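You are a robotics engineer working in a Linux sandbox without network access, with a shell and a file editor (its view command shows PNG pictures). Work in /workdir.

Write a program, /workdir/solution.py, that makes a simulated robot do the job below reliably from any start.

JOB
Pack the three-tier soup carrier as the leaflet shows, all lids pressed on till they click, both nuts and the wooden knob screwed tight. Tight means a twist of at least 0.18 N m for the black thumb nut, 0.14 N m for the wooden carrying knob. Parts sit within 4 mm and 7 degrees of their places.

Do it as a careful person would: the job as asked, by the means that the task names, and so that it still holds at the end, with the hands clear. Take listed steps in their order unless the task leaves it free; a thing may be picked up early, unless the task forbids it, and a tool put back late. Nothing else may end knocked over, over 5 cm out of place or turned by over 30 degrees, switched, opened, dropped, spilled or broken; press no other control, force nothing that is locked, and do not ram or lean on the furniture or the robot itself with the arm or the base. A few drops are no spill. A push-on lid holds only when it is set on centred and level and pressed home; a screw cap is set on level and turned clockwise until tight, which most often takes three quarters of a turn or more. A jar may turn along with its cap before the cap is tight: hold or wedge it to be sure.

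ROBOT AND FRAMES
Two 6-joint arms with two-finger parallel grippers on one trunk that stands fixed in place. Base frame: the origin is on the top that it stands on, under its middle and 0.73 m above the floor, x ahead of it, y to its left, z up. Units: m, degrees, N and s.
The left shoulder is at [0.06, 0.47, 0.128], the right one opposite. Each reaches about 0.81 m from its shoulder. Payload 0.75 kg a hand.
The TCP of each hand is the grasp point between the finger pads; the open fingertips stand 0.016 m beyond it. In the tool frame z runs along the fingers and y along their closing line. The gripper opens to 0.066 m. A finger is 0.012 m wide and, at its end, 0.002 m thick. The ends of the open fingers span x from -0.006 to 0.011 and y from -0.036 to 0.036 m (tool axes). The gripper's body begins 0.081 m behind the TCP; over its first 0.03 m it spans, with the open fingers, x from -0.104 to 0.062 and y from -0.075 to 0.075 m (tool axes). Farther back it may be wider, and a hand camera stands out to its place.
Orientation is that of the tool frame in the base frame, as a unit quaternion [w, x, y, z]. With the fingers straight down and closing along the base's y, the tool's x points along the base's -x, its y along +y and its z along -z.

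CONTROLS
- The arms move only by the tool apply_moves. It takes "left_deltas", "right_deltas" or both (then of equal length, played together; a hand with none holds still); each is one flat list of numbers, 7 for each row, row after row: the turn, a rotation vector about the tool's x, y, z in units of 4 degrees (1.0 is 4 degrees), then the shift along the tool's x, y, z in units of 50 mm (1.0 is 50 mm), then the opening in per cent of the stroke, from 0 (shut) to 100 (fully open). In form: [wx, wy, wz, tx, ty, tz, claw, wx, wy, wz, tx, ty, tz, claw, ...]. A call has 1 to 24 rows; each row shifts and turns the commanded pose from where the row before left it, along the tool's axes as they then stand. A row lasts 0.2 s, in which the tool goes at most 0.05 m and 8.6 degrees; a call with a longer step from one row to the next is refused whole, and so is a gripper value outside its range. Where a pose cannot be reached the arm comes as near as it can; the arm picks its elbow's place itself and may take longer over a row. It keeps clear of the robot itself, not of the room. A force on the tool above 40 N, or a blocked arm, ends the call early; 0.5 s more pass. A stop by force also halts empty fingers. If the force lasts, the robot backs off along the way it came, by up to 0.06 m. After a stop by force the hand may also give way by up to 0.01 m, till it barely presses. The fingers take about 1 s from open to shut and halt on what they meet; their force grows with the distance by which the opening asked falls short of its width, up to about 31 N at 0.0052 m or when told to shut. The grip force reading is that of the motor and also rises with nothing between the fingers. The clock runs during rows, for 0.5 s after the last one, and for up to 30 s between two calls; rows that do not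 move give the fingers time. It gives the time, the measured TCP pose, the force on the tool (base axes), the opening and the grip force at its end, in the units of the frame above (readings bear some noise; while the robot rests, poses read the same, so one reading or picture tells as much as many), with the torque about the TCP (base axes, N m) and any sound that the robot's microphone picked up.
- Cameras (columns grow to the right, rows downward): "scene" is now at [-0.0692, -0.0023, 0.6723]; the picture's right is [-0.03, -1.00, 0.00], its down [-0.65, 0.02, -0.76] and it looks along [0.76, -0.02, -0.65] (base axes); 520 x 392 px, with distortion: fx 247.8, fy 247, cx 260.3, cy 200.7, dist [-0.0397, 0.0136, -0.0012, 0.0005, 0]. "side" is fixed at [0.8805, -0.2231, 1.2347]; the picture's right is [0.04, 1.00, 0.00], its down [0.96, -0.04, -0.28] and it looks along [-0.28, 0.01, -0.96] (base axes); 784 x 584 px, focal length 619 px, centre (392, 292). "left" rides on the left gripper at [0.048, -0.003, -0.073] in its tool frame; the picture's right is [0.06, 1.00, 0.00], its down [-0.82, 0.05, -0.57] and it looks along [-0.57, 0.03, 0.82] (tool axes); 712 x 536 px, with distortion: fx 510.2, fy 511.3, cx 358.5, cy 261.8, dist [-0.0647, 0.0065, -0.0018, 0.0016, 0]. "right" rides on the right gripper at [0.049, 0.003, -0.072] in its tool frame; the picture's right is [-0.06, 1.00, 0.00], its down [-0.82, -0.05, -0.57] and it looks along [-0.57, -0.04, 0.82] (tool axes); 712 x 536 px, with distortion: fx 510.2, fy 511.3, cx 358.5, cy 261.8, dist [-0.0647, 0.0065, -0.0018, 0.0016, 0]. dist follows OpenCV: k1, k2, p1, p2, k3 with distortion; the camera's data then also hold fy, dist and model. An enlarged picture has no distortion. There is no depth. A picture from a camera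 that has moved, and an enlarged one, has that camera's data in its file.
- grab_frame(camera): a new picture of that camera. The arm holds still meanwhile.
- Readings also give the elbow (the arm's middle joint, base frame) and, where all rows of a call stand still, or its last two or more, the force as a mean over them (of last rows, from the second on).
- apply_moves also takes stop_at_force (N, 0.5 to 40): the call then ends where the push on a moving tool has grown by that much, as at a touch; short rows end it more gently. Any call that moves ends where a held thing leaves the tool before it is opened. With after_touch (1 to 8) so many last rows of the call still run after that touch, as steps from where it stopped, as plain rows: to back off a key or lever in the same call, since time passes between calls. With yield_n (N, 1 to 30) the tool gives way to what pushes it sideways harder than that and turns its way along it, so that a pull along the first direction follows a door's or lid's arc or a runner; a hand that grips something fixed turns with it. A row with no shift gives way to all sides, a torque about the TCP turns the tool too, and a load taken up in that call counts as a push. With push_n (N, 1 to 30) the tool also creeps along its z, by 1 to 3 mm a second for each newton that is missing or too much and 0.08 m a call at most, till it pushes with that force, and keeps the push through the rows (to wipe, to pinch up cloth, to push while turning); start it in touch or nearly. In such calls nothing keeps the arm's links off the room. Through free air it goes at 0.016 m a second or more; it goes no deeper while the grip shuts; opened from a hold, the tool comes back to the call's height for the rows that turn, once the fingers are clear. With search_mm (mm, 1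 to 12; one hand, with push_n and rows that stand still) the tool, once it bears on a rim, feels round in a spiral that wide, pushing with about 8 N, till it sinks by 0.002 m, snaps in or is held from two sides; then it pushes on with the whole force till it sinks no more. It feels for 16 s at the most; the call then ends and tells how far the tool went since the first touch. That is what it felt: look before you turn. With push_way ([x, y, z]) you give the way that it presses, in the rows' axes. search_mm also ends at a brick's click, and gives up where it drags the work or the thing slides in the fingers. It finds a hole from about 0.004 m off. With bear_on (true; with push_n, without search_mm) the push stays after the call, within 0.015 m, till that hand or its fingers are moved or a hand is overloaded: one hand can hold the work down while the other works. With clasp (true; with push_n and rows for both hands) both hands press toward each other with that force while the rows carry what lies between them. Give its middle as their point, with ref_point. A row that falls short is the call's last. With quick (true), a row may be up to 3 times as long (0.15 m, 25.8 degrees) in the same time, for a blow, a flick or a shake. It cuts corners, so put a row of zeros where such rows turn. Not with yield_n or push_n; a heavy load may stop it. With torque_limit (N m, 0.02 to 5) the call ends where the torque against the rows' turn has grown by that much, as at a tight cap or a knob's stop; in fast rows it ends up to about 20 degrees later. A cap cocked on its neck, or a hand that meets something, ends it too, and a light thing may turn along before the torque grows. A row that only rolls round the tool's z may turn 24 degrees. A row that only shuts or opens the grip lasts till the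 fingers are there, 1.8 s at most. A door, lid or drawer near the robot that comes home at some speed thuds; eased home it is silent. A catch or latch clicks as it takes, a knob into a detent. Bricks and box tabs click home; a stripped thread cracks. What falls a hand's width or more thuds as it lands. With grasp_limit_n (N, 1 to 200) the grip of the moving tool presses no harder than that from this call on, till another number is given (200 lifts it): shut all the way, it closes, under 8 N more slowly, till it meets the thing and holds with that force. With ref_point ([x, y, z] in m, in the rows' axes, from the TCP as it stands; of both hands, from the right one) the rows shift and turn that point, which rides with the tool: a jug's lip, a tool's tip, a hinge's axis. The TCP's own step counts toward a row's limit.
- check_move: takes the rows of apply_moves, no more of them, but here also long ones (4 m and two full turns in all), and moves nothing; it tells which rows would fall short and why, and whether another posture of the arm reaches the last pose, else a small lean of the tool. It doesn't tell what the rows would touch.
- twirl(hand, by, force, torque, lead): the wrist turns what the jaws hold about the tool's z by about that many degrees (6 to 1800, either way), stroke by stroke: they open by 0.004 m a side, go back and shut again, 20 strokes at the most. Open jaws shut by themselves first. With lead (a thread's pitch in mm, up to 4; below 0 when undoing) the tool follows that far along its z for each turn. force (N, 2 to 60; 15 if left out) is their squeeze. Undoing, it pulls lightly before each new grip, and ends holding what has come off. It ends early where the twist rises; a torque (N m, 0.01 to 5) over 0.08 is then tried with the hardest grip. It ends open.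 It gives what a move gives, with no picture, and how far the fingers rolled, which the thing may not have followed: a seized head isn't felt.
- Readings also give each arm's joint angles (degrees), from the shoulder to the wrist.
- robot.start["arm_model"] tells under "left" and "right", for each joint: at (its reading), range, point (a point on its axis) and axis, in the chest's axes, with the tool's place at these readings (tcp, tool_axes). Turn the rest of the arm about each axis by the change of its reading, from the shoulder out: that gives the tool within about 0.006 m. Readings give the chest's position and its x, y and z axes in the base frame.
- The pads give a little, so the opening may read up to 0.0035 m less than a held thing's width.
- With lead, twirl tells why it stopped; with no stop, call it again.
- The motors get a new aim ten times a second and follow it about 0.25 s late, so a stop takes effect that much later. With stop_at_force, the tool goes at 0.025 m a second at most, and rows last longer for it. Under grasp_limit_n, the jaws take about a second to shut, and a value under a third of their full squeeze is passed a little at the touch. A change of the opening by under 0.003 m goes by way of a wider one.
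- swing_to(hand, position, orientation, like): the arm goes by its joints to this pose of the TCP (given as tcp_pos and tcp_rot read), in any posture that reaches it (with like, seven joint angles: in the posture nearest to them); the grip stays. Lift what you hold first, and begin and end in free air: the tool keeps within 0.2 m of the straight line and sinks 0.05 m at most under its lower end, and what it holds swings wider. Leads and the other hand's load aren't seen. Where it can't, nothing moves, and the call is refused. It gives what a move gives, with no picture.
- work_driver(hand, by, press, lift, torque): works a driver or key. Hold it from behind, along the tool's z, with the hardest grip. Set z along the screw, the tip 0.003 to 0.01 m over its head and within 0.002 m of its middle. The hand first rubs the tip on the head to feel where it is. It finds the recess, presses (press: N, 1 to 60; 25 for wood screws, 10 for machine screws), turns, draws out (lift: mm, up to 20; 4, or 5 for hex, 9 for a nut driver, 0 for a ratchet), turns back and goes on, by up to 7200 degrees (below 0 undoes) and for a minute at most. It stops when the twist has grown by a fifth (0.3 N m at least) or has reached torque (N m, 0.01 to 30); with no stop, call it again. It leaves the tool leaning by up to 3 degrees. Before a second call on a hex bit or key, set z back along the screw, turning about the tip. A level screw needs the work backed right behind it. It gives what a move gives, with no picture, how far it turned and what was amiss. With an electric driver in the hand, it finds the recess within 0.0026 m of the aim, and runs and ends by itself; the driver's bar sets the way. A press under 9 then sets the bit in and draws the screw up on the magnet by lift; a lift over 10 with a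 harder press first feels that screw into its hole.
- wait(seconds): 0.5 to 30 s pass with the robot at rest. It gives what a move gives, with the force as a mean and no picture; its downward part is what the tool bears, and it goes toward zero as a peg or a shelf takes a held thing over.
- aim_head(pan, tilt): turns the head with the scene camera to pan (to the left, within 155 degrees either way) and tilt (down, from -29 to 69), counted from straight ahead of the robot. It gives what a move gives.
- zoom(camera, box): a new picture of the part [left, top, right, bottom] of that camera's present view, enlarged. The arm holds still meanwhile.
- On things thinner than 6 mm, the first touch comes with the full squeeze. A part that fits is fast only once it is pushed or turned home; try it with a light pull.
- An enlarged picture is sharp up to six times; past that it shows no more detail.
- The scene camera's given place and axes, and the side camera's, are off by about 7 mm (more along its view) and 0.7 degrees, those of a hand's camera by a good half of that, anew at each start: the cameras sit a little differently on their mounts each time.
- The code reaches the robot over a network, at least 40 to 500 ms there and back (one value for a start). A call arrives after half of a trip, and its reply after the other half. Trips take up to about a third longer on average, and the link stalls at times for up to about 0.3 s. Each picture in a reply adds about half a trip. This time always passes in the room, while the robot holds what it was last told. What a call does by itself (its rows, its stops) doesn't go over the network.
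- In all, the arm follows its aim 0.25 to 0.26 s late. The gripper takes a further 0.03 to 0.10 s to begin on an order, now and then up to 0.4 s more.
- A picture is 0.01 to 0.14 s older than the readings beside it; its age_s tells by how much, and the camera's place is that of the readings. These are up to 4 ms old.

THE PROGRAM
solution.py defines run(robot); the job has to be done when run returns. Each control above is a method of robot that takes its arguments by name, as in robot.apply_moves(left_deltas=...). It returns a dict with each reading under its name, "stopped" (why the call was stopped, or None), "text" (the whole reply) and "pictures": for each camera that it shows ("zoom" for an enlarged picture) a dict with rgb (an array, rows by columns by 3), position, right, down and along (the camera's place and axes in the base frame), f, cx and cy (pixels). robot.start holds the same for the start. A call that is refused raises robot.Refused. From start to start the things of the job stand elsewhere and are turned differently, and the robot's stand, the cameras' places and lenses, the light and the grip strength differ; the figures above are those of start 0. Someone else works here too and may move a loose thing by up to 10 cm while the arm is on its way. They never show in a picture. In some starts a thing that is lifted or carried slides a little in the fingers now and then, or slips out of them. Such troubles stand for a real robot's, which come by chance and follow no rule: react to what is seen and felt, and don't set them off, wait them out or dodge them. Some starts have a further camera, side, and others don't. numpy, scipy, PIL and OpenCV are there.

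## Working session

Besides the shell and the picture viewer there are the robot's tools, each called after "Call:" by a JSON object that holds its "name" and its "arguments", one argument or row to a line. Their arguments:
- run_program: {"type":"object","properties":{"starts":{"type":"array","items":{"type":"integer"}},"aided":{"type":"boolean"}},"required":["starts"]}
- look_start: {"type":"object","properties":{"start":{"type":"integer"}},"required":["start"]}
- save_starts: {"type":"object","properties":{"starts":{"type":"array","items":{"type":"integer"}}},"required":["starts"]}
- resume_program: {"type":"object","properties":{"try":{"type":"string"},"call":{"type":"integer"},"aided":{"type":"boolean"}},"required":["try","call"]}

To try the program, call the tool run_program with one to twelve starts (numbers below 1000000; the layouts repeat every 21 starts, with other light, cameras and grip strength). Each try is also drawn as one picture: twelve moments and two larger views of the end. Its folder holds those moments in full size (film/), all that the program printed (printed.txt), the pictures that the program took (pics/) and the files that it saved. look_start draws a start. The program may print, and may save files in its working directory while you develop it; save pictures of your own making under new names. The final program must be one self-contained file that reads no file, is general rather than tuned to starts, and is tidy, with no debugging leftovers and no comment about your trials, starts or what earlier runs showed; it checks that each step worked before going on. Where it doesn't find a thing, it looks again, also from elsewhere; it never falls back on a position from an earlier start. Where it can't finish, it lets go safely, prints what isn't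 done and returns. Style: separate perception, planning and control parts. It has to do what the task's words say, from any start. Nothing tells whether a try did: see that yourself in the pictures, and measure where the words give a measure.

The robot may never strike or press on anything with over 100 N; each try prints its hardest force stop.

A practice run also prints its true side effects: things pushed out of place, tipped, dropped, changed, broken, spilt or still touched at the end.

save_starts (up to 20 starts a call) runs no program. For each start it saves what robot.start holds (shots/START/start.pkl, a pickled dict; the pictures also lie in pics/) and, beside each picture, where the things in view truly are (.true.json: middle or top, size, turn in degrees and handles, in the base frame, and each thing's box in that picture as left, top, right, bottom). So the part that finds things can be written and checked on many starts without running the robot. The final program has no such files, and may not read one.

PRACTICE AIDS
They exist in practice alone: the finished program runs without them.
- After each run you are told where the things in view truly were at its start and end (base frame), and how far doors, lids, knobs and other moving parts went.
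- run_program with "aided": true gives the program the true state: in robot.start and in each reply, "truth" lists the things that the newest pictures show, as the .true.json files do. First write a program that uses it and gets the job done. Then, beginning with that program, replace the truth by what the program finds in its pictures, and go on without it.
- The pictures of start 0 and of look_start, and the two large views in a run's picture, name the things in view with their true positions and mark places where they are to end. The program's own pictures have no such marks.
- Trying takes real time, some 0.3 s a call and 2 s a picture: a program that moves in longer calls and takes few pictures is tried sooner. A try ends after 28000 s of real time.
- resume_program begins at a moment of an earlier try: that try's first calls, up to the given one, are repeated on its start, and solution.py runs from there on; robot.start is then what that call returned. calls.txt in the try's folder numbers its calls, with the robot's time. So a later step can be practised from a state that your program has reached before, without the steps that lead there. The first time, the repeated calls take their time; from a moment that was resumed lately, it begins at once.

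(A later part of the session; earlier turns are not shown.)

```bash
cd /workdir && cat src/c_parts.py src/d_vision.py
```

```text
from b_kinematics import *

# -----------------------------------------------------------------------------
# The kinds of things on the table, each drawn with its foot at the origin
# -----------------------------------------------------------------------------

ROD_X = 74
SOCKET_Y = -73.9
BOARD_TOP = 0.009
BOARD_HALF = np.array([0.165, 0.165])


class Kind:
    """What things of one kind have in common.

    paints: colours, each with points of the surface that show it.
    period: the turn after which the thing looks the same; 0 if it is round.
    foot: the radius of the face that it stands on, if that is round.
    match: how well pictures must match for such a thing to count as found.
    """

    def __init__(self, name, count, solids, paints, period=0.0, foot=0.0, mass=0.02, match=0.42):
        self.name, self.count, self.period, self.foot = name, count, period, foot * MM
        self.mass, self.match = mass, match
        self.shape = Shape(*solids)
        self.paints = {colour: np.vstack(points) for colour, points in paints.items()}
        self.radius = self.shape.high[:2].max()
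        self.height = self.shape.high[2]
        self.surface = self.shape.surface(self.shape.radius / 8, self.shape.radius / 6)
        self.skin = self.shape.surface(max(2.5 * MM, self.shape.radius / 45), 12 * MM)
        self.bulk = Shape(tube(0, foot + 3, -5, self.height / MM)) if foot else self.shape

    def __deepcopy__(self, memo):
        return self

    def stances(self, toppled=False):
        """The axes with which such a thing may stand, or else lie."""
        if toppled:
            turns = np.arange(0, 2 * np.pi, 0.009 / self.shape.radius)
            return [rot_z(turn) @ rot_x(np.pi / 2) for turn in turns] + [rot_x(np.pi)]
        return [rot_z(turn) for turn in ([0] if self.foot else np.arange(0, self.period, 0.009 / self.radius))]


def tin(name, colour, fittings, mass, **paints):
    body = Lathe([(0, 0), (56, 0), (56.3, 4.2), (60, 4.2), (60, 50.1), (57.5, 50.1), (57.5, 4.5), (0, 4.5)])
    ears = [solid for x in (1, -1) for solid in (tube(7.4, 10.1, 37, 41.4, (x * ROD_X, 0)),
                                                 box((x * 59.5, x * 65), (-4, 4), (37, 41.4)))]
    paints = {colour: [ring(60, 16), ring(60, 30)], "grey": [ring(57.5, 44)], **paints}
    return Kind(name, 1, [body, *ears, *fittings], paints, np.pi, 56, mass, match=0.3)


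def squashed(kind, width):
    """A soft, round thing as it looks when it is squeezed to that width along its y."""
    corners = np.vstack([ring(*station, 24) for station in kind.shape.solids[0].profile / MM]) - kind.shape.middle
    stretch = min(width / 2 / kind.radius, 1) ** np.array([-0.16, 0.9, -0.16])
    return Kind(kind.name, 1, [Hull((corners * stretch + kind.shape.middle) / MM)], {})


def strip(start, end):
    return np.linspace(start, end, 8) * MM


FRAME = Kind("frame", 1, [
    Lathe([(0, 0), (85, 0), (85.8, 1), (85.8, 7), (85, 8), (0, 8)]),
    *(Lathe([(0, 8), (5.2, 8), (5.2, 170), (2.7, 170), (2.7, 187), (0, 187)], (x, 0)) for x in (ROD_X, -ROD_X)),
    box((-10, 10), (SOCKET_Y - 5.5, SOCKET_Y + 5.5), (8, 42)),
    box((-7.2, 7.2), (SOCKET_Y - 2.8, SOCKET_Y + 2.8), (41.9, 42.01))],
    {"steel": [ring(30, 8), ring(60, 8)]}, 2 * np.pi, 85, 1.4)
BLUE_TIN = tin("blue tin", "blue", [box((-57.6, 57.6), (-1.1, 1.1), (5, 24.4)),
                                    box((-1.1, 1.1), (-57.6, 57.6), (5, 24.4))], 0.15)
GREEN_TIN = tin("green tin", "green", [*(tube(22.5, 25, 5, 10.1, (x, 0)) for x in (28, -28)),
                                       *(tube(11, 13.5, 5, 16, (0, y)) for y in (39, -39))], 0.15)
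RED_TIN = tin("red tin", "red", [tube(0, 57.6, 7, 31)], 0.3, yellow=[ring(20, 31), ring(42, 31)])
STEEL_LID = Kind("steel lid", 1, [
    Lathe([(0, 0), (56, 0), (56, 5.2), (60.2, 5.2), (60.2, 7), (13.8, 7), (13.8, 24), (0, 24)])],
    {"steel": [ring(35, 7), ring(52, 7)], "black": [ring(13.8, 16), ring(7, 24)]}, foot=56, mass=0.1)
YOKE = Kind("yoke", 1, [
    box((-88, 88), (-12, 12), (0, 4.2)), tube(0, 2.7, 4.2, 17),
    *(tube(0, 4, 4.1, 4.21, (x, 0)) for x in (ROD_X, -ROD_X))],
    {"steel": [strip((-62, y, 4.2), (62, y, 4.2)) for y in (-6, 6)]}, np.pi, mass=0.08, match=0.48)
SPOON = Kind("spoon", 1, [
    box((-5.9, 5.9), (-1.5, 1.5), (0, 104)),
    Hull([(r * x * 16, y, 125 + r * z * 22.3) for x, z, _ in ring(1000, 0, 24)
          for r, y in ((1, 0), (0.7, 2.2), (0.7, -2.2))])],
    {"grey": [strip((0, y, 115), (0, y, 138)) for y in (-2.2, 2.2)]}, np.pi, match=0.55)
POT_LID = Kind("pot lid", 2, [Lathe([(0, 0), (24.3, 0), (24.4, 13.3), (23.2, 15.1), (0, 15.1)])],
               {"orange": [ring(10, 15.1), ring(19, 15.1), ring(24.4, 8)]}, foot=24.3)
POT = Kind("pot", 2, [Lathe([(0, 0), (21, 0), (21, 29.1), (17.9, 29.1), (17.9, 20.5), (0, 20.5)])],
           {"white": [ring(21, 23), ring(19.5, 29.1)], "chutney": [ring(9, 20.5)]}, foot=21, mass=0.04)
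ROLL = Kind("roll", 4, [Lathe([(0, 0), (14.6, 0), (18.5, 4.3), (19.4, 13), (17.2, 21), (12.4, 27), (0, 30)])],
            {"crust": [ring(17.2, 21), ring(12.4, 27), ring(5, 29)]}, foot=16, match=0.48)
KNOB = Kind("knob", 1, [Lathe([(0, 0), (13, 0), (17.8, 12), (18.8, 23.6), (16, 31), (9, 33.8), (0, 33.8)])],
            {"brown": [ring(18.2, 16), ring(17.4, 27.5), ring(8, 33.8)]}, foot=13)
PHIAL = Kind("phial", 2, [Lathe([(0, 0), (9, 0), (9, 26.7), (9.6, 26.7), (9.6, 37), (9, 37.7), (0, 37.7)])],
             {"yellow": [ring(9, 10), ring(9, 20)], "black": [ring(9.6, 32), ring(5, 37.7)]}, foot=9, match=0.35)
NUT = Kind("nut", 2, [Lathe([(3, 0), (13.3, 0), (14.1, 1), (14.1, 13.2), (13.2, 14.4), (3, 14.4)])],
           {"black": [ring(14.1, 7), ring(10, 14.4)]}, foot=13.5)
PART_KINDS = (FRAME, BLUE_TIN, GREEN_TIN, RED_TIN, STEEL_LID, YOKE, SPOON, POT_LID, POT, ROLL, KNOB, PHIAL, NUT)

BOARD = Kind("board", 2, [box((-165, 165), (-165, 165), (0, 9))],
             {"wood": [strip((-150, y, 9), (150, y, 9)) for y in (-150, -75, 0, 75, 150)]}, np.pi, match=0.25)
LEAFLET = Kind("leaflet", 1, [
    slab([(0, 3), (-3.5, 1), (-147, 262), (-150.5, 260)], 210), box((-190, 0), (-210, 210), (0, 3)),
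    *(Hull([(x, y + side, z) for x, z in ((-5, 3), (-180, 3), (-127, 220)) for side in (-1.5, 1.5)])
      for y in (-125, 125))],
    {"grey": [strip((x, -200, 3), (x, 200, 3)) for x in (-30, -90)]}, 2 * np.pi, match=0.25)
HOLDER = Kind("spoon holder", 1, [box((-10, 10), (-5.5, 5.5), (0, 34))],
              {"brown": [strip((-7, y, 6), (7, y, 28)) for y in (-5.5, 5.5)]}, np.pi)
HELD_SPOON = Kind("spoon holder", 1, [*HOLDER.shape.solids, *SPOON.shape.solids],
                  {colour: [points] for kind in (HOLDER, SPOON) for colour, points in kind.paints.items()},
                  np.pi, match=0.3)
from c_parts import *

# =============================================================================
# Perception: pictures
# =============================================================================

# Ranges of hue (degrees), saturation and brightness, the last as a share of the table's.
COLOURS = {
    "blue": ((195, 250), (0.12, 1), (0.1, 1)), "green": ((58, 120), (0.35, 1), (0.1, 0.8)),
    "red": ((0, 22), (0.45, 1), (0.3, 1)), "orange": ((16, 29), (0.4, 1), (0.9, 3)),
    "crust": ((33, 41), (0.45, 0.7), (0.7, 1.4)), "yellow": ((41, 62), (0.45, 1), (0.35, 1.3)),
    "chutney": ((75, 150), (0.1, 1), (0.3, 1.3)), "brown": ((15, 31), (0.3, 0.85), (0.15, 0.7)),
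    "wood": ((26, 36), (0.35, 0.6), (0.65, 1.3)), "black": (None, (0, 0.3), (0, 0.55)),
    "grey": (None, (0, 0.35), (0, 0.8)), "steel": (None, (0, 0.13), (0.4, 9)), "white": (None, (0, 0.25), (0.6, 9))}
TABLE_TINT = np.array([1.0, 0.955, 0.84])
OPPONENT_COLOURS = np.array([[0.33, 0.34, 0.33], [0.8, -0.8, 0], [0.35, 0.35, -0.7]], np.float32)
DIRECTIONS = 12
FINEST_GRAIN = 0.3 * MM
HAND_MARGIN = 0.8 * MM
GOOD_FIT = 0.5
SCATTER = np.vstack([np.zeros(6), 1.3 * np.random.default_rng(0).normal(size=(19, 6))])


class Pinhole:
    """A picture without distortion: rgb, f, centre and the camera's pose."""

    @property
    def eye(self):
        return self.pose[:3, 3]

    @property
    def size(self):
        return np.array(self.rgb.shape[1::-1])

    def depth(self, points):
        return (points - self.eye) @ self.pose[:3, 2]

    def project(self, points):
        return (points - self.eye) @ self.pose[:3, :2] * self.f / np.maximum(self.depth(points), MM)[..., None] + self.centre

    def shows(self, points, border=2):
        pixels = self.project(points)
        return np.all((pixels > border) & (pixels < self.size - 1 - border), -1) & (self.depth(points) > 0.02)

    def ray(self, pixel):
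        return self.pose[:3, :3] @ np.r_[(pixel - self.centre) / self.f, 1]

    def at_height(self, pixel, height):
        ray = self.ray(pixel)
        return self.eye + ray * (height - self.eye[2]) / min(ray[2], -0.01)

    def bounds(self, points, border):
        """The corners of the part of the picture that holds the points."""
        pixels = self.project(points)
        return [np.clip(corner, 0, self.size).astype(int) for corner in (pixels.min(0) - border, pixels.max(0) + border)]


class View(Pinhole):
    """A picture, with the arms' joints and openings at its time."""

    def __init__(self, picture, camera, postures):
        self.camera, self.postures = camera, postures
        self.f, self.centre = picture["f"], np.array([picture["cx"], picture["cy"]]) - 0.5
        self.rgb = np.asarray(picture["rgb"], np.uint8)
        if np.any(picture.get("dist", 0)):
            lens, plain = (np.array([[self.f, 0, self.centre[0]], [0, fy, self.centre[1]], [0, 0, 1]])
                           for fy in (picture.get("fy", self.f), self.f))
            maps = cv2.initUndistortRectifyMap(lens, np.array(picture["dist"]), None, plain, self.size, cv2.CV_32FC1)
            self.rgb = cv2.remap(self.rgb, *maps, cv2.INTER_CUBIC, borderMode=cv2.BORDER_REPLICATE)
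        self.pose = read_camera_pose(picture)
        self.robot, self.scaled = [], {}

    def whole(self, scale):
        """The whole picture as a patch of about that scale."""
        steps = min(round(2 * np.log2(scale)), 0)
        if steps not in self.scaled:
            self.scaled[steps] = Patch(self, np.zeros(2, int), self.size, 2 ** (steps / 2))
        self.scaled[steps].pose = self.pose
        return self.scaled[steps]

    def visible(self, points, things):
        """Tells which points are in the picture and hidden neither by things nor by the robot."""
        seen = self.shows(points)
        for solids, margin in ((things, {}), (self.robot, {"margin": HAND_MARGIN})):
            for shape, pose in solids:
                if seen.any():
                    seen[seen] = ~shape.hides(pose, self.eye, points[seen], **margin)
        return seen


def read_camera_pose(picture):
    u, _, v = np.linalg.svd(np.c_[picture["right"], picture["down"], picture["along"]])
    return make_pose(picture["position"], u @ v)


def table_colour(views, spots):
    """The table's colour as one camera shows it, from the paler half of its lit spots."""
    pixels = np.vstack([view.rgb[tuple(view.project(spots[view.shows(spots)]).astype(int).T[::-1])]
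                        for view in views]).astype(float)
    pixels = pixels[pixels.max(1) > 0.6 * np.percentile(pixels.max(1), 80)]
    saturation = 1 - pixels.min(1) / pixels.max(1)
    return np.median(pixels[saturation < np.median(saturation)], 0)


def edge_weight(gx, gy, normal):
    """How clearly colour gradients show an edge with that normal, from 0 to 1."""
    nx, ny = normal[..., :1], normal[..., 1:]
    strength = np.maximum(norm(gx * nx + gy * ny) - 1.5 * norm(gy * nx - gx * ny) - 0.5, 0)
    return strength / (strength + 2.5)


class Patch(Pinhole):
    """A part of a view, scaled down, in which edges and colours are sought."""

    def __init__(self, view, low, high, scale):
        self.view, self.pose = view, view.pose
        self.rgb = cv2.resize(view.rgb[low[1]:high[1], low[0]:high[0]].astype(np.float32), None,
                              fx=scale, fy=scale, interpolation=cv2.INTER_AREA)
        self.f, self.centre = view.f * scale, (view.centre - low + 0.5) * scale - 0.5
        smooth = cv2.transform(cv2.GaussianBlur(self.rgb, (0, 0), 0.8), OPPONENT_COLOURS)
        self.gradients = [cv2.Sobel(smooth, -1, dx, 1 - dx, scale=1 / 8) for dx in (1, 0)]
        self.maps = {}

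    def visible(self, points, things):
        """Tells which points the patch shows past the things; with None for things, all count as shown."""
        return np.ones(len(points), bool) if things is None else self.view.visible(points, things) & self.shows(points)

    def outline(self, shape, pose, things, spacing):
        """The visible edge points of a shape, their pixels, their normals there, and their share of all."""
        points, tangents = shape.edges(pose, self.eye, spacing * norm(apply(pose, shape.middle) - self.eye) / self.f)
        own = ~shape.hides(pose, self.eye, points)
        seen = self.visible(points[own], things)
        points, tangents = points[own][seen], tangents[own][seen]
        pixels = self.project(points)
        normals = unit(self.project(points + 1e-4 * tangents) - pixels)[:, ::-1] * [1, -1]
        return points, pixels, normals, len(points) / max(len(seen), 1)

    def peaks(self, pixels, normals, reach):
        """The offsets and weights of the clearest edges along each normal."""
        steps = np.arange(-reach - 0.5, reach + 0.6, 0.5)
        places = (pixels[:, None] + steps[:, None] * normals[:, None]).astype(np.float32)
        gx, gy = (cv2.remap(g, places, None, cv2.INTER_CUBIC) for g in self.gradients)
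        slope = norm(gx * normals[:, None, :1] + gy * normals[:, None, 1:])
        before, here, after = slope[:, :-2], slope[:, 1:-1], slope[:, 2:]
        weights = edge_weight(gx, gy, normals[:, None])[:, 1:-1] * ((here > before) & (here >= after))
        offsets = steps[1:-1] + 0.25 * (before - after) / np.minimum(before + after - 2 * here, -1e-6)
        best = np.argsort(-weights, 1)[:, :4]
        return np.take_along_axis(offsets, best, 1), np.take_along_axis(weights, best, 1)

    def map(self, key):
        """How well each pixel shows a colour (by name) or an edge (by the number of its direction)."""
        if key not in self.maps:
            if key in COLOURS:
                balanced = self.rgb * (TABLE_TINT / self.view.camera.table_colour).astype(np.float32)
                channels = cv2.split(cv2.cvtColor(cv2.GaussianBlur(balanced, (0, 0), 0.8), cv2.COLOR_RGB2HSV))
                excess = 0
                for channel, limits, slack in zip(channels, COLOURS[key], (5, 0.1, 0.12)):
                    if limits:
                        off = np.abs(wrap(channel - np.mean(limits), 360)) - np.ptp(limits) / 2
                        excess = excess + (np.maximum(off, 0) / slack) ** 2
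                self.maps[key] = np.exp(-excess)
            else:
                normal = rot_z(key * np.pi / DIRECTIONS)[:2, 0].astype(np.float32)
                self.maps[key] = cv2.GaussianBlur(edge_weight(*self.gradients, normal), (0, 0), 1)
        return self.maps[key]

    def sweep(self, keys, pixels, reach):
        """The sum of the maps at the pixels, for each shift of them within reach."""
        total = np.zeros((2 * reach + 1, 2 * reach + 1), np.float32)
        for key, (x, y) in zip(keys, np.rint(pixels).astype(int) - reach):
            piece = self.map(key)[max(y, 0):max(y + len(total), 0), max(x, 0):max(x + len(total), 0)]
            top, left = max(-y, 0), max(-x, 0)
            total[top:top + piece.shape[0], left:left + piece.shape[1]] += piece
        return total

    def sweep_edges(self, pixels, normals, reach):
        keys = np.rint(np.arctan2(normals[:, 1], normals[:, 0]) * DIRECTIONS / np.pi).astype(int) % DIRECTIONS
        return self.sweep(keys, pixels, reach) / max(len(pixels), 1)

    def sweep_colours(self, kind, pose, things, reach):
        """How well the colours of a thing agree with the picture, for each shift within reach."""
        agreement = np.ones((2 * reach + 1, 2 * reach + 1))
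        for colour, points in kind.paints.items():
            points = apply(pose, points)
            points = points[~kind.shape.hides(pose, self.eye, points) & self.visible(points, things)]
            agreement *= (self.sweep([colour] * len(points), self.project(points), reach) + 0.5) / (len(points) + 1)
        return agreement ** (1 / max(len(kind.paints), 1))


def in_the_way(view, things, middle, radius):
    """Those of the things that may hide something of a ball."""
    way, span = unit(middle - view.eye), norm(middle - view.eye)
    offsets = [apply(pose, shape.middle) - view.eye for shape, pose in things]
    return [thing for thing, offset in zip(things, offsets)
            if norm(offset - way * np.clip(offset @ way, 0, span)) < thing[0].radius + radius]


def patch_around(view, kind, pose, border, grain):
    """The patch that shows a thing with a border, at about grain a pixel; None if it is out of view."""
    points = apply(pose, kind.surface[::3])
    points = points[view.shows(points)]
    if len(points) < 8:
        return None
    pixel = np.median(view.depth(points)) / view.f
    scale = min(pixel / grain, 1.0)
    return Patch(view, *view.bounds(points, border / pixel + 10 / scale), scale)


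def top_shift(scores):
    """The best score of a sweep and its shift."""
    row, column = np.unravel_index(scores.argmax(), scores.shape)
    return scores[row, column], np.array([column, row]) - len(scores) // 2


def rough_shift(view, kind, pose, prior, things):
    """The likeliest change of a pose that puts the thing's outline on edges of the view, and its covariance."""
    middle = apply(pose, kind.shape.middle)
    across = (view.pose[:3, :2] - np.outer(view.pose[:3, 2], (view.project(middle) - view.centre) / view.f)).T
    across = across @ lever(middle - pose[:3, 3])[:3]
    spread = across @ prior @ across.T
    radius = 3.5 * np.sqrt(np.linalg.eigvalsh(spread)[1])
    patch = radius > 5 * MM and patch_around(view, kind, pose, radius, max(radius / 25, kind.shape.radius / 70))
    if not patch:
        return np.zeros(6), prior
    pixel = max(patch.depth(middle), 0.05) / patch.f
    reach = int(radius / pixel) + 1
    _, pixels, normals, _ = patch.outline(kind.shape, pose, things, 4)
    shifts = np.stack(np.meshgrid(*[np.arange(-reach, reach + 1) * pixel] * 2), -1)
    penalty = 0.006 * np.sum(shifts @ np.linalg.inv(spread) * shifts, -1)
    shift = top_shift(patch.sweep_edges(pixels, normals, reach) - penalty)[1] * pixel
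    gain = prior @ across.T @ np.linalg.inv(spread + np.eye(2) * MM ** 2)
    return gain @ shift, prior - gain @ across @ prior


def descend(edges, stiffness, change, steps, widths):
    """From each first step, seeks the step that puts the outline on edges; returns the best one's results."""
    slopes, offsets, weights = edges
    for width in widths:
        shares = weights * np.exp(-0.5 * ((offsets - (steps @ slopes.T)[..., None]) / width) ** 2)
        matched = np.sqrt(shares.max(2))
        shares /= (shares.sum(2, keepdims=True) + 0.15) * 2 * width
        information = slopes.T * shares.sum(2)[:, None] @ slopes
        pull = np.sum(shares * offsets, 2) @ slopes - stiffness @ change
        steps = np.linalg.solve(information + stiffness, pull[..., None])[..., 0]
    best = np.argmax(matched.sum(1) - np.sum((steps + change) @ stiffness * (steps + change), 1))
    return steps[best], information[best], matched[best].mean()


class Fit:
    """The pose near a given one at which a thing's edges best match some views.

    quality tells how much of the visible outline lies on edges, seen how much of it is visible.
    """

    def __init__(self, views, kind, pose, prior, things, finest=FINEST_GRAIN):
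        self.quality = self.seen = self.surprise = 0.0
        middle = apply(pose, kind.shape.middle)
        self.kind, self.things = kind, {view: in_the_way(view, things, middle, kind.shape.radius + 0.02) for view in views}
        self.change, spread = rough_shift(views[0], kind, pose, prior, self.things[views[0]])
        stiffness = np.linalg.inv(prior)
        scatter = SCATTER @ np.linalg.cholesky(spread).T
        doubt = np.sqrt(np.trace(spread[:3, :3]) / 3) + np.sqrt(np.trace(spread[3:5, 3:5]) / 4) * kind.shape.radius
        finest = max(finest, kind.shape.radius / 300)
        for grain, reach, spacing, steps, widths in (
                (max(min(doubt / 3, kind.shape.radius / 25, 1.2 * MM), finest), 9, 5, scatter, (3, 2.4, 1.9, 1.5, 1.2, 1, 1)),
                (finest, 4, 4, scatter[:1], (1.6, 1.2, 1.0, 0.85, 0.7, 0.7))):
            self.pose = changed(pose, self.change)
            self.patches = [patch for view in views if (patch := patch_around(view, kind, self.pose, 2 * MM, grain))]
            edges = self.measure(reach, spacing)
            if len(edges[0]) < 10:
                self.quality = self.seen = 0.0
                return
            step, self.information, self.quality = descend(edges, stiffness, self.change, steps, widths)
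            self.change = self.change + step
        self.pose = changed(pose, self.change)
        self.surprise = np.sqrt(self.change @ stiffness @ self.change)

    @property
    def good(self):
        return self.quality > GOOD_FIT and self.seen > 0.15 and self.surprise < 5

    @property
    def absent(self):
        return self.quality < GOOD_FIT / 2 and self.seen > 0.6

    def measure(self, reach, spacing):
        """For each outline point, how it moves across its edge with the pose, and the edges near it."""
        rows, self.seen = [(np.zeros((0, 6)), np.zeros((0, 4)), np.zeros((0, 4)))], 0.0
        for patch in self.patches:
            points, pixels, normals, share = patch.outline(self.kind.shape, self.pose, self.things[patch.view], spacing)
            if len(points):
                pull = np.c_[normals * patch.f, -np.sum(normals * (pixels - patch.centre), 1)]
                pull = pull @ patch.pose[:3, :3].T / patch.depth(points)[:, None]
                rows.append((np.c_[pull, np.cross(points - self.pose[:3, 3], pull)], *patch.peaks(pixels, normals, reach)))
                self.seen += share
        return [np.vstack(column) for column in zip(*rows)]

    def colour(self):
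        """How well the thing's colours agree with the views at the fitted pose."""
        return np.mean([patch.sweep_colours(self.kind, self.pose, self.things[patch.view], 0)[0, 0]
                        for patch in self.patches] or [0.0])


def align(view, things):
    """The camera pose, turned by up to some degrees, at which the things best match the view."""
    patch = view.whole(0.35)
    best = (0.0, view.pose)
    for roll in np.arange(-8, 8.1, 1.0) * DEG:
        patch.pose = view.pose @ make_pose(axes=rot_z(roll))
        pixels, normals = (np.vstack(column) for column in zip(
            *(patch.outline(shape, pose, [], 4)[1:3] for shape, pose in things)))
        if len(pixels) > 40:
            score, shift = top_shift(patch.sweep_edges(pixels, normals, int(0.2 * patch.f)))
            middle = pixels.mean(0)
            turn = np.cross(unit(patch.ray(middle + shift)), unit(patch.ray(middle)))
            best = max(best, (score, changed(patch.pose, np.r_[0, 0, 0, turn])), key=rank)
    return best


def best_turn(view, kind, pose):
    """The pose, turned about its own axis, at which a thing with a round body best matches the view."""
    patch = view.whole(view.depth(pose[:3, 3]) / view.f / (1.5 * MM))
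    return max((pose @ make_pose(axes=rot_z(turn)) for turn in np.arange(0, kind.period, 5 * DEG)),
               key=lambda turned: patch.sweep_edges(*patch.outline(kind.shape, turned, None, 4)[1:3], 8).max())
```

```bash
cd /workdir && cat src/e_belief.py src/f_world.py
```

```text
from d_vision import *

# =============================================================================
# Perception: what is known of the arms, the cameras and the things
# =============================================================================

USUAL_TORQUES = np.array([0, 6.0, 3.5, 0, 0.2, 0])
DRIFT_SPAN = 0.5


def sigmas(across, height, tilt, turn):
    """The uncertainty of a pose, from millimetres and degrees."""
    return np.array([across * MM, across * MM, height * MM, tilt * DEG, tilt * DEG, turn * DEG])


class Placed:
    """Something with an uncertain pose, fixed to a parent or else to the table."""

    parent = None
    first_sigmas = np.zeros(6)

    def __init__(self, relative=None, parent=None):
        self.relative, self.parent = relative, parent

    @property
    def pose(self):
        return self.parent.pose @ self.relative if self.parent else self.relative

    def slopes(self, size):
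        """How the pose changes with the filter's unknowns."""
        if self.parent:
            axes = self.parent.pose[:3, :3]
            slopes = lever(axes @ self.relative[:3, 3]) @ self.parent.slopes(size)
        else:
            axes, slopes = np.eye(3), np.zeros((6, size))
        slopes[:, self.slots] = np.kron(np.eye(2), axes)
        return slopes

    def correct(self, change):
        if self.relative is not None:
            self.relative = changed(self.relative, change)


class Thing(Placed):
    """One thing of a kind. guise is what it looks like while a grip deforms it."""

    seated, guise = False, None

    def __init__(self, kind):
        super().__init__()
        self.kind, self.name = kind, kind.name

    @property
    def found(self):
        return self.relative is not None and (not isinstance(self.parent, Thing) or self.parent.found)

    @property
    def middle(self):
        return apply(self.pose, self.kind.shape.middle)

    def rides_on(self, other):
        return self is other or self.parent is other or isinstance(self.parent, Thing) and self.parent.rides_on(other)


class Camera(Placed):
    def __init__(self, name, relative, parent=None):
        super().__init__(relative, parent)
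        self.name, self.read_mount, self.table_colour = name, relative, None
        self.first_sigmas = sigmas(5, 5, 0.4, 0.4) if parent else sigmas(9, 9, 0.7, 0.7)


class ArmModel:
    """Where a hand truly is, given the joint readings q.

    The unknowns are the joints' offsets, their give under load, the base's
    pose, and a remainder that drifts as the arm moves.
    """

    drift_sigmas = sigmas(0.2, 0.2, 0.04, 0.04)
    first_sigmas = np.r_[np.array([1, 0.5, 0.5, 3, 3, 3]) * DEG, np.array([0, 0.05, 0.1, 0.3, 0.3, 0]) * DEG,
                         sigmas(7, 4, 0.4, 0.1), drift_sigmas]

    def __init__(self, chain, q):
        self.chain, self.q, self.opening, self.load = chain, q, FULL_OPENING, None
        self.errors = np.zeros(len(self.first_sigmas))
        self.correct(self.errors)

    def correct(self, change):
        self.errors = self.errors + change
        shoulder = make_pose(self.chain.shoulder)
        self.base = changed(shoulder, self.errors[12:18]) @ inverse(shoulder)
        self.pose = self.tool(self.q)

    def strain(self, q):
        return self.chain.weight_torques(q, self.load) - USUAL_TORQUES

    def offsets(self, q):
        return self.errors[:6] + self.errors[6:12] * self.strain(q)

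    def tool(self, q):
        return changed(self.base @ self.chain.tool(q + self.offsets(q)), self.errors[18:])

    def joints(self, tool):
        """The readings at which the tool truly has that pose, or None if it cannot."""
        q = self.chain.joints(inverse(self.base) @ changed(tool, -self.errors[18:]))
        if q is not None:
            q = q - self.offsets(q - self.errors[:6])
            if np.all((q > JOINT_LOW) & (q < JOINT_HIGH)):
                return q
        return None

    def lowered(self, q, depth):
        """The posture in which the shoulder alone has taken the tool down by depth."""
        return q - SHOULDER * depth / self.chain.jacobian(q)[2, 1]

    def slopes(self, size):
        jacobian = self.chain.jacobian(self.q + self.offsets(self.q))
        slopes = np.zeros((6, size))
        slopes[:, self.slots] = np.c_[jacobian, jacobian * self.strain(self.q),
                                      lever(self.pose[:3, 3] - self.chain.shoulder), np.eye(6)]
        return slopes

    def solids(self):
        """The hand's and the arm's shapes, each with its pose."""
        return [*hand_solids(self.pose, self.opening), (Shape(Balls(self.chain.bones(self.q), LINK_RADIUS)), self.base)]


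class Filter:
    """An extended Kalman filter over the errors of all its members."""

    def __init__(self, members):
        self.members, self.size = members, 0
        for member in members:
            member.slots = slice(self.size, self.size + len(member.first_sigmas))
            self.size = member.slots.stop
        self.covariance = np.diag(np.concatenate([member.first_sigmas for member in members]) ** 2)

    def loosen(self, member, spread):
        self.covariance[member.slots, member.slots] += np.diag(spread ** 2)

    def forget(self, member, spread):
        self.covariance[member.slots] = self.covariance[:, member.slots] = 0
        self.loosen(member, spread)

    def move(self, arm, q, opening):
        kept = np.exp(-norm(q - arm.q) / DRIFT_SPAN)
        drift = slice(arm.slots.stop - 6, arm.slots.stop)
        self.covariance[drift] *= kept
        self.covariance[:, drift] *= kept
        self.covariance[drift, drift] += np.diag(arm.drift_sigmas ** 2) * (1 - kept ** 2)
        arm.q, arm.opening = q, opening
        arm.correct(np.r_[np.zeros(18), (kept - 1) * arm.errors[18:]])

    def between(self, one, other):
        """How one pose changes against another with the unknowns."""
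        slopes = one.slopes(self.size)
        return slopes - lever(one.pose[:3, 3] - other.pose[:3, 3]) @ other.slopes(self.size) if other else slopes

    def doubt(self, one, other):
        """The standard deviations of one pose against another."""
        slopes = self.between(one, other)
        return np.sqrt(np.diag(slopes @ self.covariance @ slopes.T))

    def attach(self, thing, parent):
        """Makes a thing ride with a new parent from where it is."""
        origin = parent.pose if parent else np.eye(4)
        transition = np.eye(self.size)
        transition[thing.slots] = np.kron(np.eye(2), origin[:3, :3].T) @ self.between(thing, parent)
        self.covariance = transition @ self.covariance @ transition.T
        thing.relative, thing.parent = inverse(origin) @ thing.pose, parent

    def update(self, slopes, prior, change, information):
        """Takes in a change that was fitted under a prior, with the information that the fit had."""
        cross = self.covariance @ slopes.T
        correction = cross @ np.linalg.solve(prior, change)
        gained = cross @ np.linalg.solve(np.eye(len(change)) + information @ prior, information) @ cross.T
        self.covariance -= (gained + gained.T) / 2
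        for member in self.members:
            member.correct(correction[member.slots])

    def measure(self, slopes, change, noise):
        """Takes in a measured change."""
        prior = slopes @ self.covariance @ slopes.T + np.diag(noise ** 2)
        self.update(slopes, prior, change, np.diag(1e4 / noise ** 2))
from e_belief import *

# =============================================================================
# Perception: finding and following the things
# =============================================================================

TABLE_LOW, TABLE_HIGH = np.array([0.12, -0.6]), np.array([0.78, 0.6])
SEARCH_CELL = 0.11
ROUGHNESS = {BOARD: 1.5, LEAFLET: 3.0, SPOON: 0.4, HELD_SPOON: 1.5, HOLDER: 0.5, ROLL: 0.3, KNOB: 0.25}
TABLE_SPOTS = grid(TABLE_LOW, TABLE_HIGH, SEARCH_CELL)


def fit_noise(view, thing):
    """The covariance of the errors that every fit has, however many edges it uses."""
    way = thing.middle - view.eye
    blur = ROUGHNESS.get(thing.kind, 0.12) * MM + 0.2 * norm(way) / view.f
    lean = blur / thing.kind.shape.radius
    noise = np.diag(np.repeat([blur, lean], 3) ** 2)
    noise[:3, :3] += np.outer(way, way) * (1.5 * lean) ** 2
    to_origin = lever(thing.pose[:3, 3] - thing.middle)
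    return to_origin @ noise @ to_origin.T


class World:
    """All things, arms and cameras, with one filter over their errors."""

    def __init__(self, arms, cameras):
        self.arms, self.cameras = arms, cameras
        self.things = [Thing(kind) for kind in (BOARD, LEAFLET, HELD_SPOON, *PART_KINDS) for _ in range(kind.count)]
        self.filter = Filter([*arms.values(), *cameras.values(), *self.things])

    def of(self, *kinds):
        return [thing for thing in self.things if thing.kind in kinds]

    def known(self):
        return [thing for thing in self.things if thing.found]

    def solids(self, but=None):
        return [(thing.kind.shape, thing.pose) for thing in self.known() if thing is not but and thing.kind is not BOARD]

    def off_board(self, spots):
        """How far spots lie outside the nearer board; below 0 is inside."""
        overs = [np.abs((spots - board.pose[:2, 3]) @ board.pose[:2, :2]) - BOARD_HALF for board in self.of(BOARD) if board.found]
        gaps = [norm(np.maximum(over, 0)) + np.minimum(over.max(-1), 0) for over in overs]
        return np.min([np.ones(spots.shape[:-1]), *gaps], 0)

    def rests(self, kind, spot, axes):
        """The poses in which a thing with these axes may have come to rest near a spot."""
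        gap = self.off_board(spot[:2])
        out = np.r_[self.off_board(spot[:2] + 1e-6 * np.eye(2)) - gap, 0] / 1e-6
        foot = max(kind.foot, 0.012)
        if kind in (BOARD, LEAFLET):
            ways = [(0, np.zeros(3))]
        else:
            ways = [(height, np.zeros(3)) for height, fits in ((BOARD_TOP, gap < 0.008), (0, gap > foot - 0.012)) if fits]
            if -0.008 < gap < foot + 0.012:
                ways += [(BOARD_TOP / span, np.cross(UP, out) * np.arcsin(BOARD_TOP / (span * foot)))
                         for span in (1.1, 1.4, 1.9)]
        if kind is YOKE:
            ways += [(BOARD_TOP + 0.008, axes[:, 1] * lean * DEG) for lean in (0, 5, -5)]
        return [make_pose([*spot[:2], height - (kind.surface @ axes[2]).min()], rotation(lean) @ axes)
                for height, lean in ways]

    def stands_flat(self, kind, pose):
        level = BOARD_TOP * (pose[2, 3] > BOARD_TOP / 2)
        return kind is not SPOON and abs(pose[2, 3] - level) < 2.5 * MM and tilt_of(pose) < 2.5 * MM / kind.radius

    def place(self, thing, pose, view):
        """Starts afresh with a thing that a view shows at a pose."""
        if self.stands_flat(thing.kind, pose):
            level = BOARD_TOP * (pose[2, 3] > BOARD_TOP / 2)
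            pose = make_pose(view.at_height(view.project(pose[:3, 3]), level), rot_z(yaw_of(pose)))
            spread = sigmas(60, 0.2, 0.15, 5)
        else:
            spread = sigmas(60, 3, 0.15 / thing.kind.shape.radius, 8)
        thing.relative, thing.parent = pose, None
        self.filter.forget(thing, spread)
        across = np.linalg.svd([thing.middle - view.eye])[2][1:] @ lever(thing.middle - thing.pose[:3, 3])[:3]
        self.filter.measure(across @ self.filter.between(thing, view.camera), np.zeros(2), np.full(2, 2 * MM))

    def enter(self, view):
        """Takes over the postures of a view, and gives it the camera's pose and the robot's shapes."""
        for side, (q, opening) in view.postures.items():
            self.filter.move(self.arms[side], q, opening)
        view.pose = view.camera.pose
        view.robot = [(shape, pose) for arm in self.arms.values() for shape, pose in arm.solids()
                      if arm is not view.camera.parent or shape in FINGERS.values()]

    def shown_share(self, view, thing):
        """The share of a thing that lies in a view and is not hidden by others."""
        others = in_the_way(view, self.solids(but=thing), thing.middle, thing.kind.shape.radius)
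        return view.visible(apply(thing.pose, thing.kind.surface[::5]), others).mean()

    @contextlib.contextmanager
    def looking_back(self):
        """Puts the arms back to their present postures after work on earlier views."""
        present = [(arm, arm.q, arm.opening) for arm in self.arms.values()]
        yield
        for posture in present:
            self.filter.move(*posture)

    def observe(self, view, things):
        """Learns from how the things look in a view, from the plainest on; returns the fit of each."""
        def plainness(thing):
            share = view.visible(apply(thing.pose, thing.kind.surface[::5]), []).mean()
            return share ** 2 * thing.kind.shape.radius ** 0.3 / ROUGHNESS.get(thing.kind, 0.12)

        self.enter(view)
        fits = {}
        for thing in sorted(things, key=plainness, reverse=True):
            self.enter(view)
            slopes = self.filter.between(thing, view.camera)
            prior = slopes @ self.filter.covariance @ slopes.T + fit_noise(view, thing)
            fits[thing] = fit = Fit([view], thing.guise or thing.kind, thing.pose, prior, self.solids(but=thing))
            if fit.good:
                self.filter.update(slopes, prior, fit.change, fit.information)
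        self.enter(view)
        return fits

    def find_bearings(self, view):
        """Learns roughly where a hand's camera points."""
        self.enter(view)
        _, pose = align(view, [(thing.kind.shape, thing.pose) for thing in self.known()])
        board = self.of(BOARD)[0]
        spot = view.at_height(view.centre, 0)
        moved = difference(view.pose @ inverse(pose) @ make_pose(spot), make_pose(spot))
        seen = np.kron(np.eye(2), view.pose[:3, :3].T)[[0, 1, 5]]
        slopes = seen @ lever(spot - board.pose[:3, 3]) @ self.filter.between(board, view.camera)
        self.filter.measure(slopes, seen @ moved, np.array([5 * MM, 5 * MM, 1.2 * DEG]))

    def glimpses(self, view, kind, spots, stances):
        """Yields a score, a middle and axes wherever the view hints at a thing near one of the spots."""
        for spot, axes in itertools.product(spots, stances):
            pose = make_pose([*spot, BOARD_TOP / 2 - (kind.surface @ axes[2]).min()], axes)
            middle = apply(pose, kind.shape.middle)
            if view.shows(middle, -SEARCH_CELL / 2 * view.f / norm(middle - view.eye)):
                patch = view.whole(view.depth(middle) / view.f / max(kind.shape.radius / 30, 1.2 * MM))
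                reach = int(0.6 * SEARCH_CELL * patch.f / patch.depth(middle))
                scores = patch.sweep_colours(kind, pose, None, reach)
                if scores.max() > 0.4:
                    scores = scores * patch.sweep_edges(*patch.outline(kind.shape, pose, None, 4)[1:3], reach)
                    tops = (scores == cv2.dilate(scores, np.ones((15, 15)))) & (scores > max(0.6 * scores.max(), 0.05))
                    for row, column in np.argwhere(tops)[:6]:
                        pixel = patch.project(middle) + [column - reach, row - reach]
                        yield scores[row, column], patch.at_height(pixel, middle[2]), axes

    def examine(self, views, kind, middle, stances):
        """Fits a thing that the first view shows at about middle; returns its match, from 0 to 1, and its pose."""
        things, first = self.solids(), views[0]
        points = apply(make_pose(middle - kind.shape.middle), kind.surface[::4])
        worth = {view: view.visible(points, in_the_way(view, things, middle, kind.shape.radius)).mean() for view in views[1:]}
        views = [first, *sorted((view for view in worth if worth[view] > 0.4), key=worth.get)[-4:]]
        lean = 0.12 / kind.shape.radius if len(views) > 1 else 0.7
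        prior = np.diag(sigmas(3, 2.5 if kind in PART_KINDS and len(views) > 1 else 0.3, lean if kind in PART_KINDS else 0.01, 8) ** 2)
        matches = [(0.0, None)]
        for axes in stances:
            for pose in self.rests(kind, middle, axes):
                there = apply(pose, kind.shape.middle)
                pose = shifted(pose, first.at_height(first.project(middle), there[2]) - there)
                if kind.foot and kind.period:
                    pose = best_turn(first, kind, pose)
                fit = Fit(views, kind, pose, prior, things, 0.7 * MM)
                if fit.seen > 0.3:
                    likely = 1 if self.stands_flat(kind, pose) else 0.96
                    matches.append((likely * fit.quality * np.sqrt(fit.colour()) * min(fit.seen, 1) ** 0.25, fit.pose))
        return max(matches, key=rank)

    def has_room(self, kind, middle):
        points = middle + np.vstack([[0, 0, 0], ring(kind.shape.high[:2].min() / MM / 2, 0, 8)])
        return all(thing.kind.bulk.distance(apply(inverse(thing.pose), points), 0.01) > 0 for thing in self.known()
                   if thing.kind not in (BOARD, HOLDER) or kind is BOARD)

    def search(self, kind, views, spots, stances, jointly):
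        """Seeks the missing things of a kind near the spots; returns those that it found.

        Hints are examined in all views jointly, or else in the one that gave them.
        """
        missing = [thing for thing in self.of(kind) if not thing.found]
        for view in views:
            self.enter(view)
        hints = sorted(((*hint, view) for view in views for hint in self.glimpses(view, kind, spots, stances)),
                       key=rank, reverse=True)
        tried, matches, found = [], [], []
        for _, middle, axes, view in hints:
            repeats = sum(norm(middle - other) < 0.015 for other in tried)
            if len(tried) < 5 + 3 * len(missing) and repeats < 2 and self.has_room(kind, middle):
                tried.append(middle)
                others = [other for other in views if jointly and other is not view]
                matches.append((*self.examine([view, *others], kind, middle, [axes]), view))
        for score, pose, view in sorted(matches, key=rank, reverse=True):
            if score > kind.match and len(found) < len(missing) and self.has_room(kind, apply(pose, kind.shape.middle)):
                found.append(missing[len(found)])
                self.enter(view)
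                self.place(found[-1], pose, view)
        for view in views if jointly else ():
            self.observe(view, found)
        return found

    def sketch(self, overview, tiles):
        """Finds what the head's camera shows."""
        self.search(BOARD, [overview], TABLE_SPOTS, [rot_z(turn * DEG) for turn in (-4, 0, 4)], False)
        self.search(LEAFLET, [overview], TABLE_SPOTS, [rot_z(turn * DEG) for turn in range(-18, 19, 3)], False)
        for tile in tiles:
            self.observe(tile, self.known())
        for kind in (HELD_SPOON if kind is SPOON else kind for kind in PART_KINDS):
            self.search(kind, tiles, TABLE_SPOTS, kind.stances(), False)

    def calibrate(self, views):
        """Learns the arms' errors from how their cameras see the things that plainly stand flat."""
        marks = [thing for thing in self.known() if self.stands_flat(thing.kind, thing.pose)]

        def wealth(view):
            self.enter(view)
            return view.visible(np.array([thing.middle for thing in marks]), []).sum()

        for view in sorted(views, key=lambda view: (view.camera.parent is None, wealth(view)), reverse=True):
            self.enter(view)
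            if self.filter.doubt(view.camera, None)[3:].max() > 2 * DEG:
                self.find_bearings(view)
            self.observe(view, marks)
        self.refine(views, marks)

    def review(self, views):
        """Fits each part to all views at once, and gives up those that they do not bear out."""
        for view in views:
            self.enter(view)
        for thing in (thing for thing in self.known() if thing.kind not in (BOARD, LEAFLET)):
            pose, middle, thing.relative = thing.pose, thing.middle, None
            first = max((view for view in views if not view.camera.parent),
                        key=lambda view: view.shows(apply(pose, thing.kind.surface)).mean())
            others = [view for view in views if view.camera.parent]
            score, fitted = self.examine([first, *others], thing.kind, middle, [rot_z(yaw_of(pose))])
            if score > thing.kind.match:
                self.place(thing, fitted, first)
        self.refine(views, self.known())

    def refine(self, views, things):
        """Goes through the views once more, from the present estimate."""
        self.filter.covariance *= 5
        for thing in things:
            flat = self.stands_flat(thing.kind, thing.pose)
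            self.filter.forget(thing, sigmas(2, 0.2, 0.15, 2) if flat else sigmas(2, 2, 0.1 / thing.kind.shape.radius, 2))
        for view in views:
            self.observe(view, things)

    def complete(self, views, spots=TABLE_SPOTS):
        """Seeks all missing things in the views; tells whether none is missing now."""
        with self.looking_back():
            for kind, toppled in itertools.product(PART_KINDS, (False, True)):
                if kind is SPOON and self.of(HELD_SPOON):
                    self.find_spoon(views)
                elif not all(thing.found for thing in self.of(kind)) and not (toppled and kind.radius > 0.03):
                    self.search(kind, views, spots, kind.stances(toppled), True)
        return all(thing.found for thing in self.of(*PART_KINDS))

    def find_spoon(self, views):
        """Seeks the spoon and its holder as one thing, and then follows each on its own."""
        holder, spoon = self.of(HELD_SPOON, SPOON)
        if holder.found or self.search(HELD_SPOON, views, TABLE_SPOTS, HELD_SPOON.stances(), True):
            holder.kind, spoon.parent, spoon.relative = HOLDER, holder, np.eye(4)
            self.filter.forget(spoon, sigmas(1, 0.3, 2, 4))
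            self.filter.attach(spoon, None)
            for view in views:
                self.observe(view, [spoon])
```

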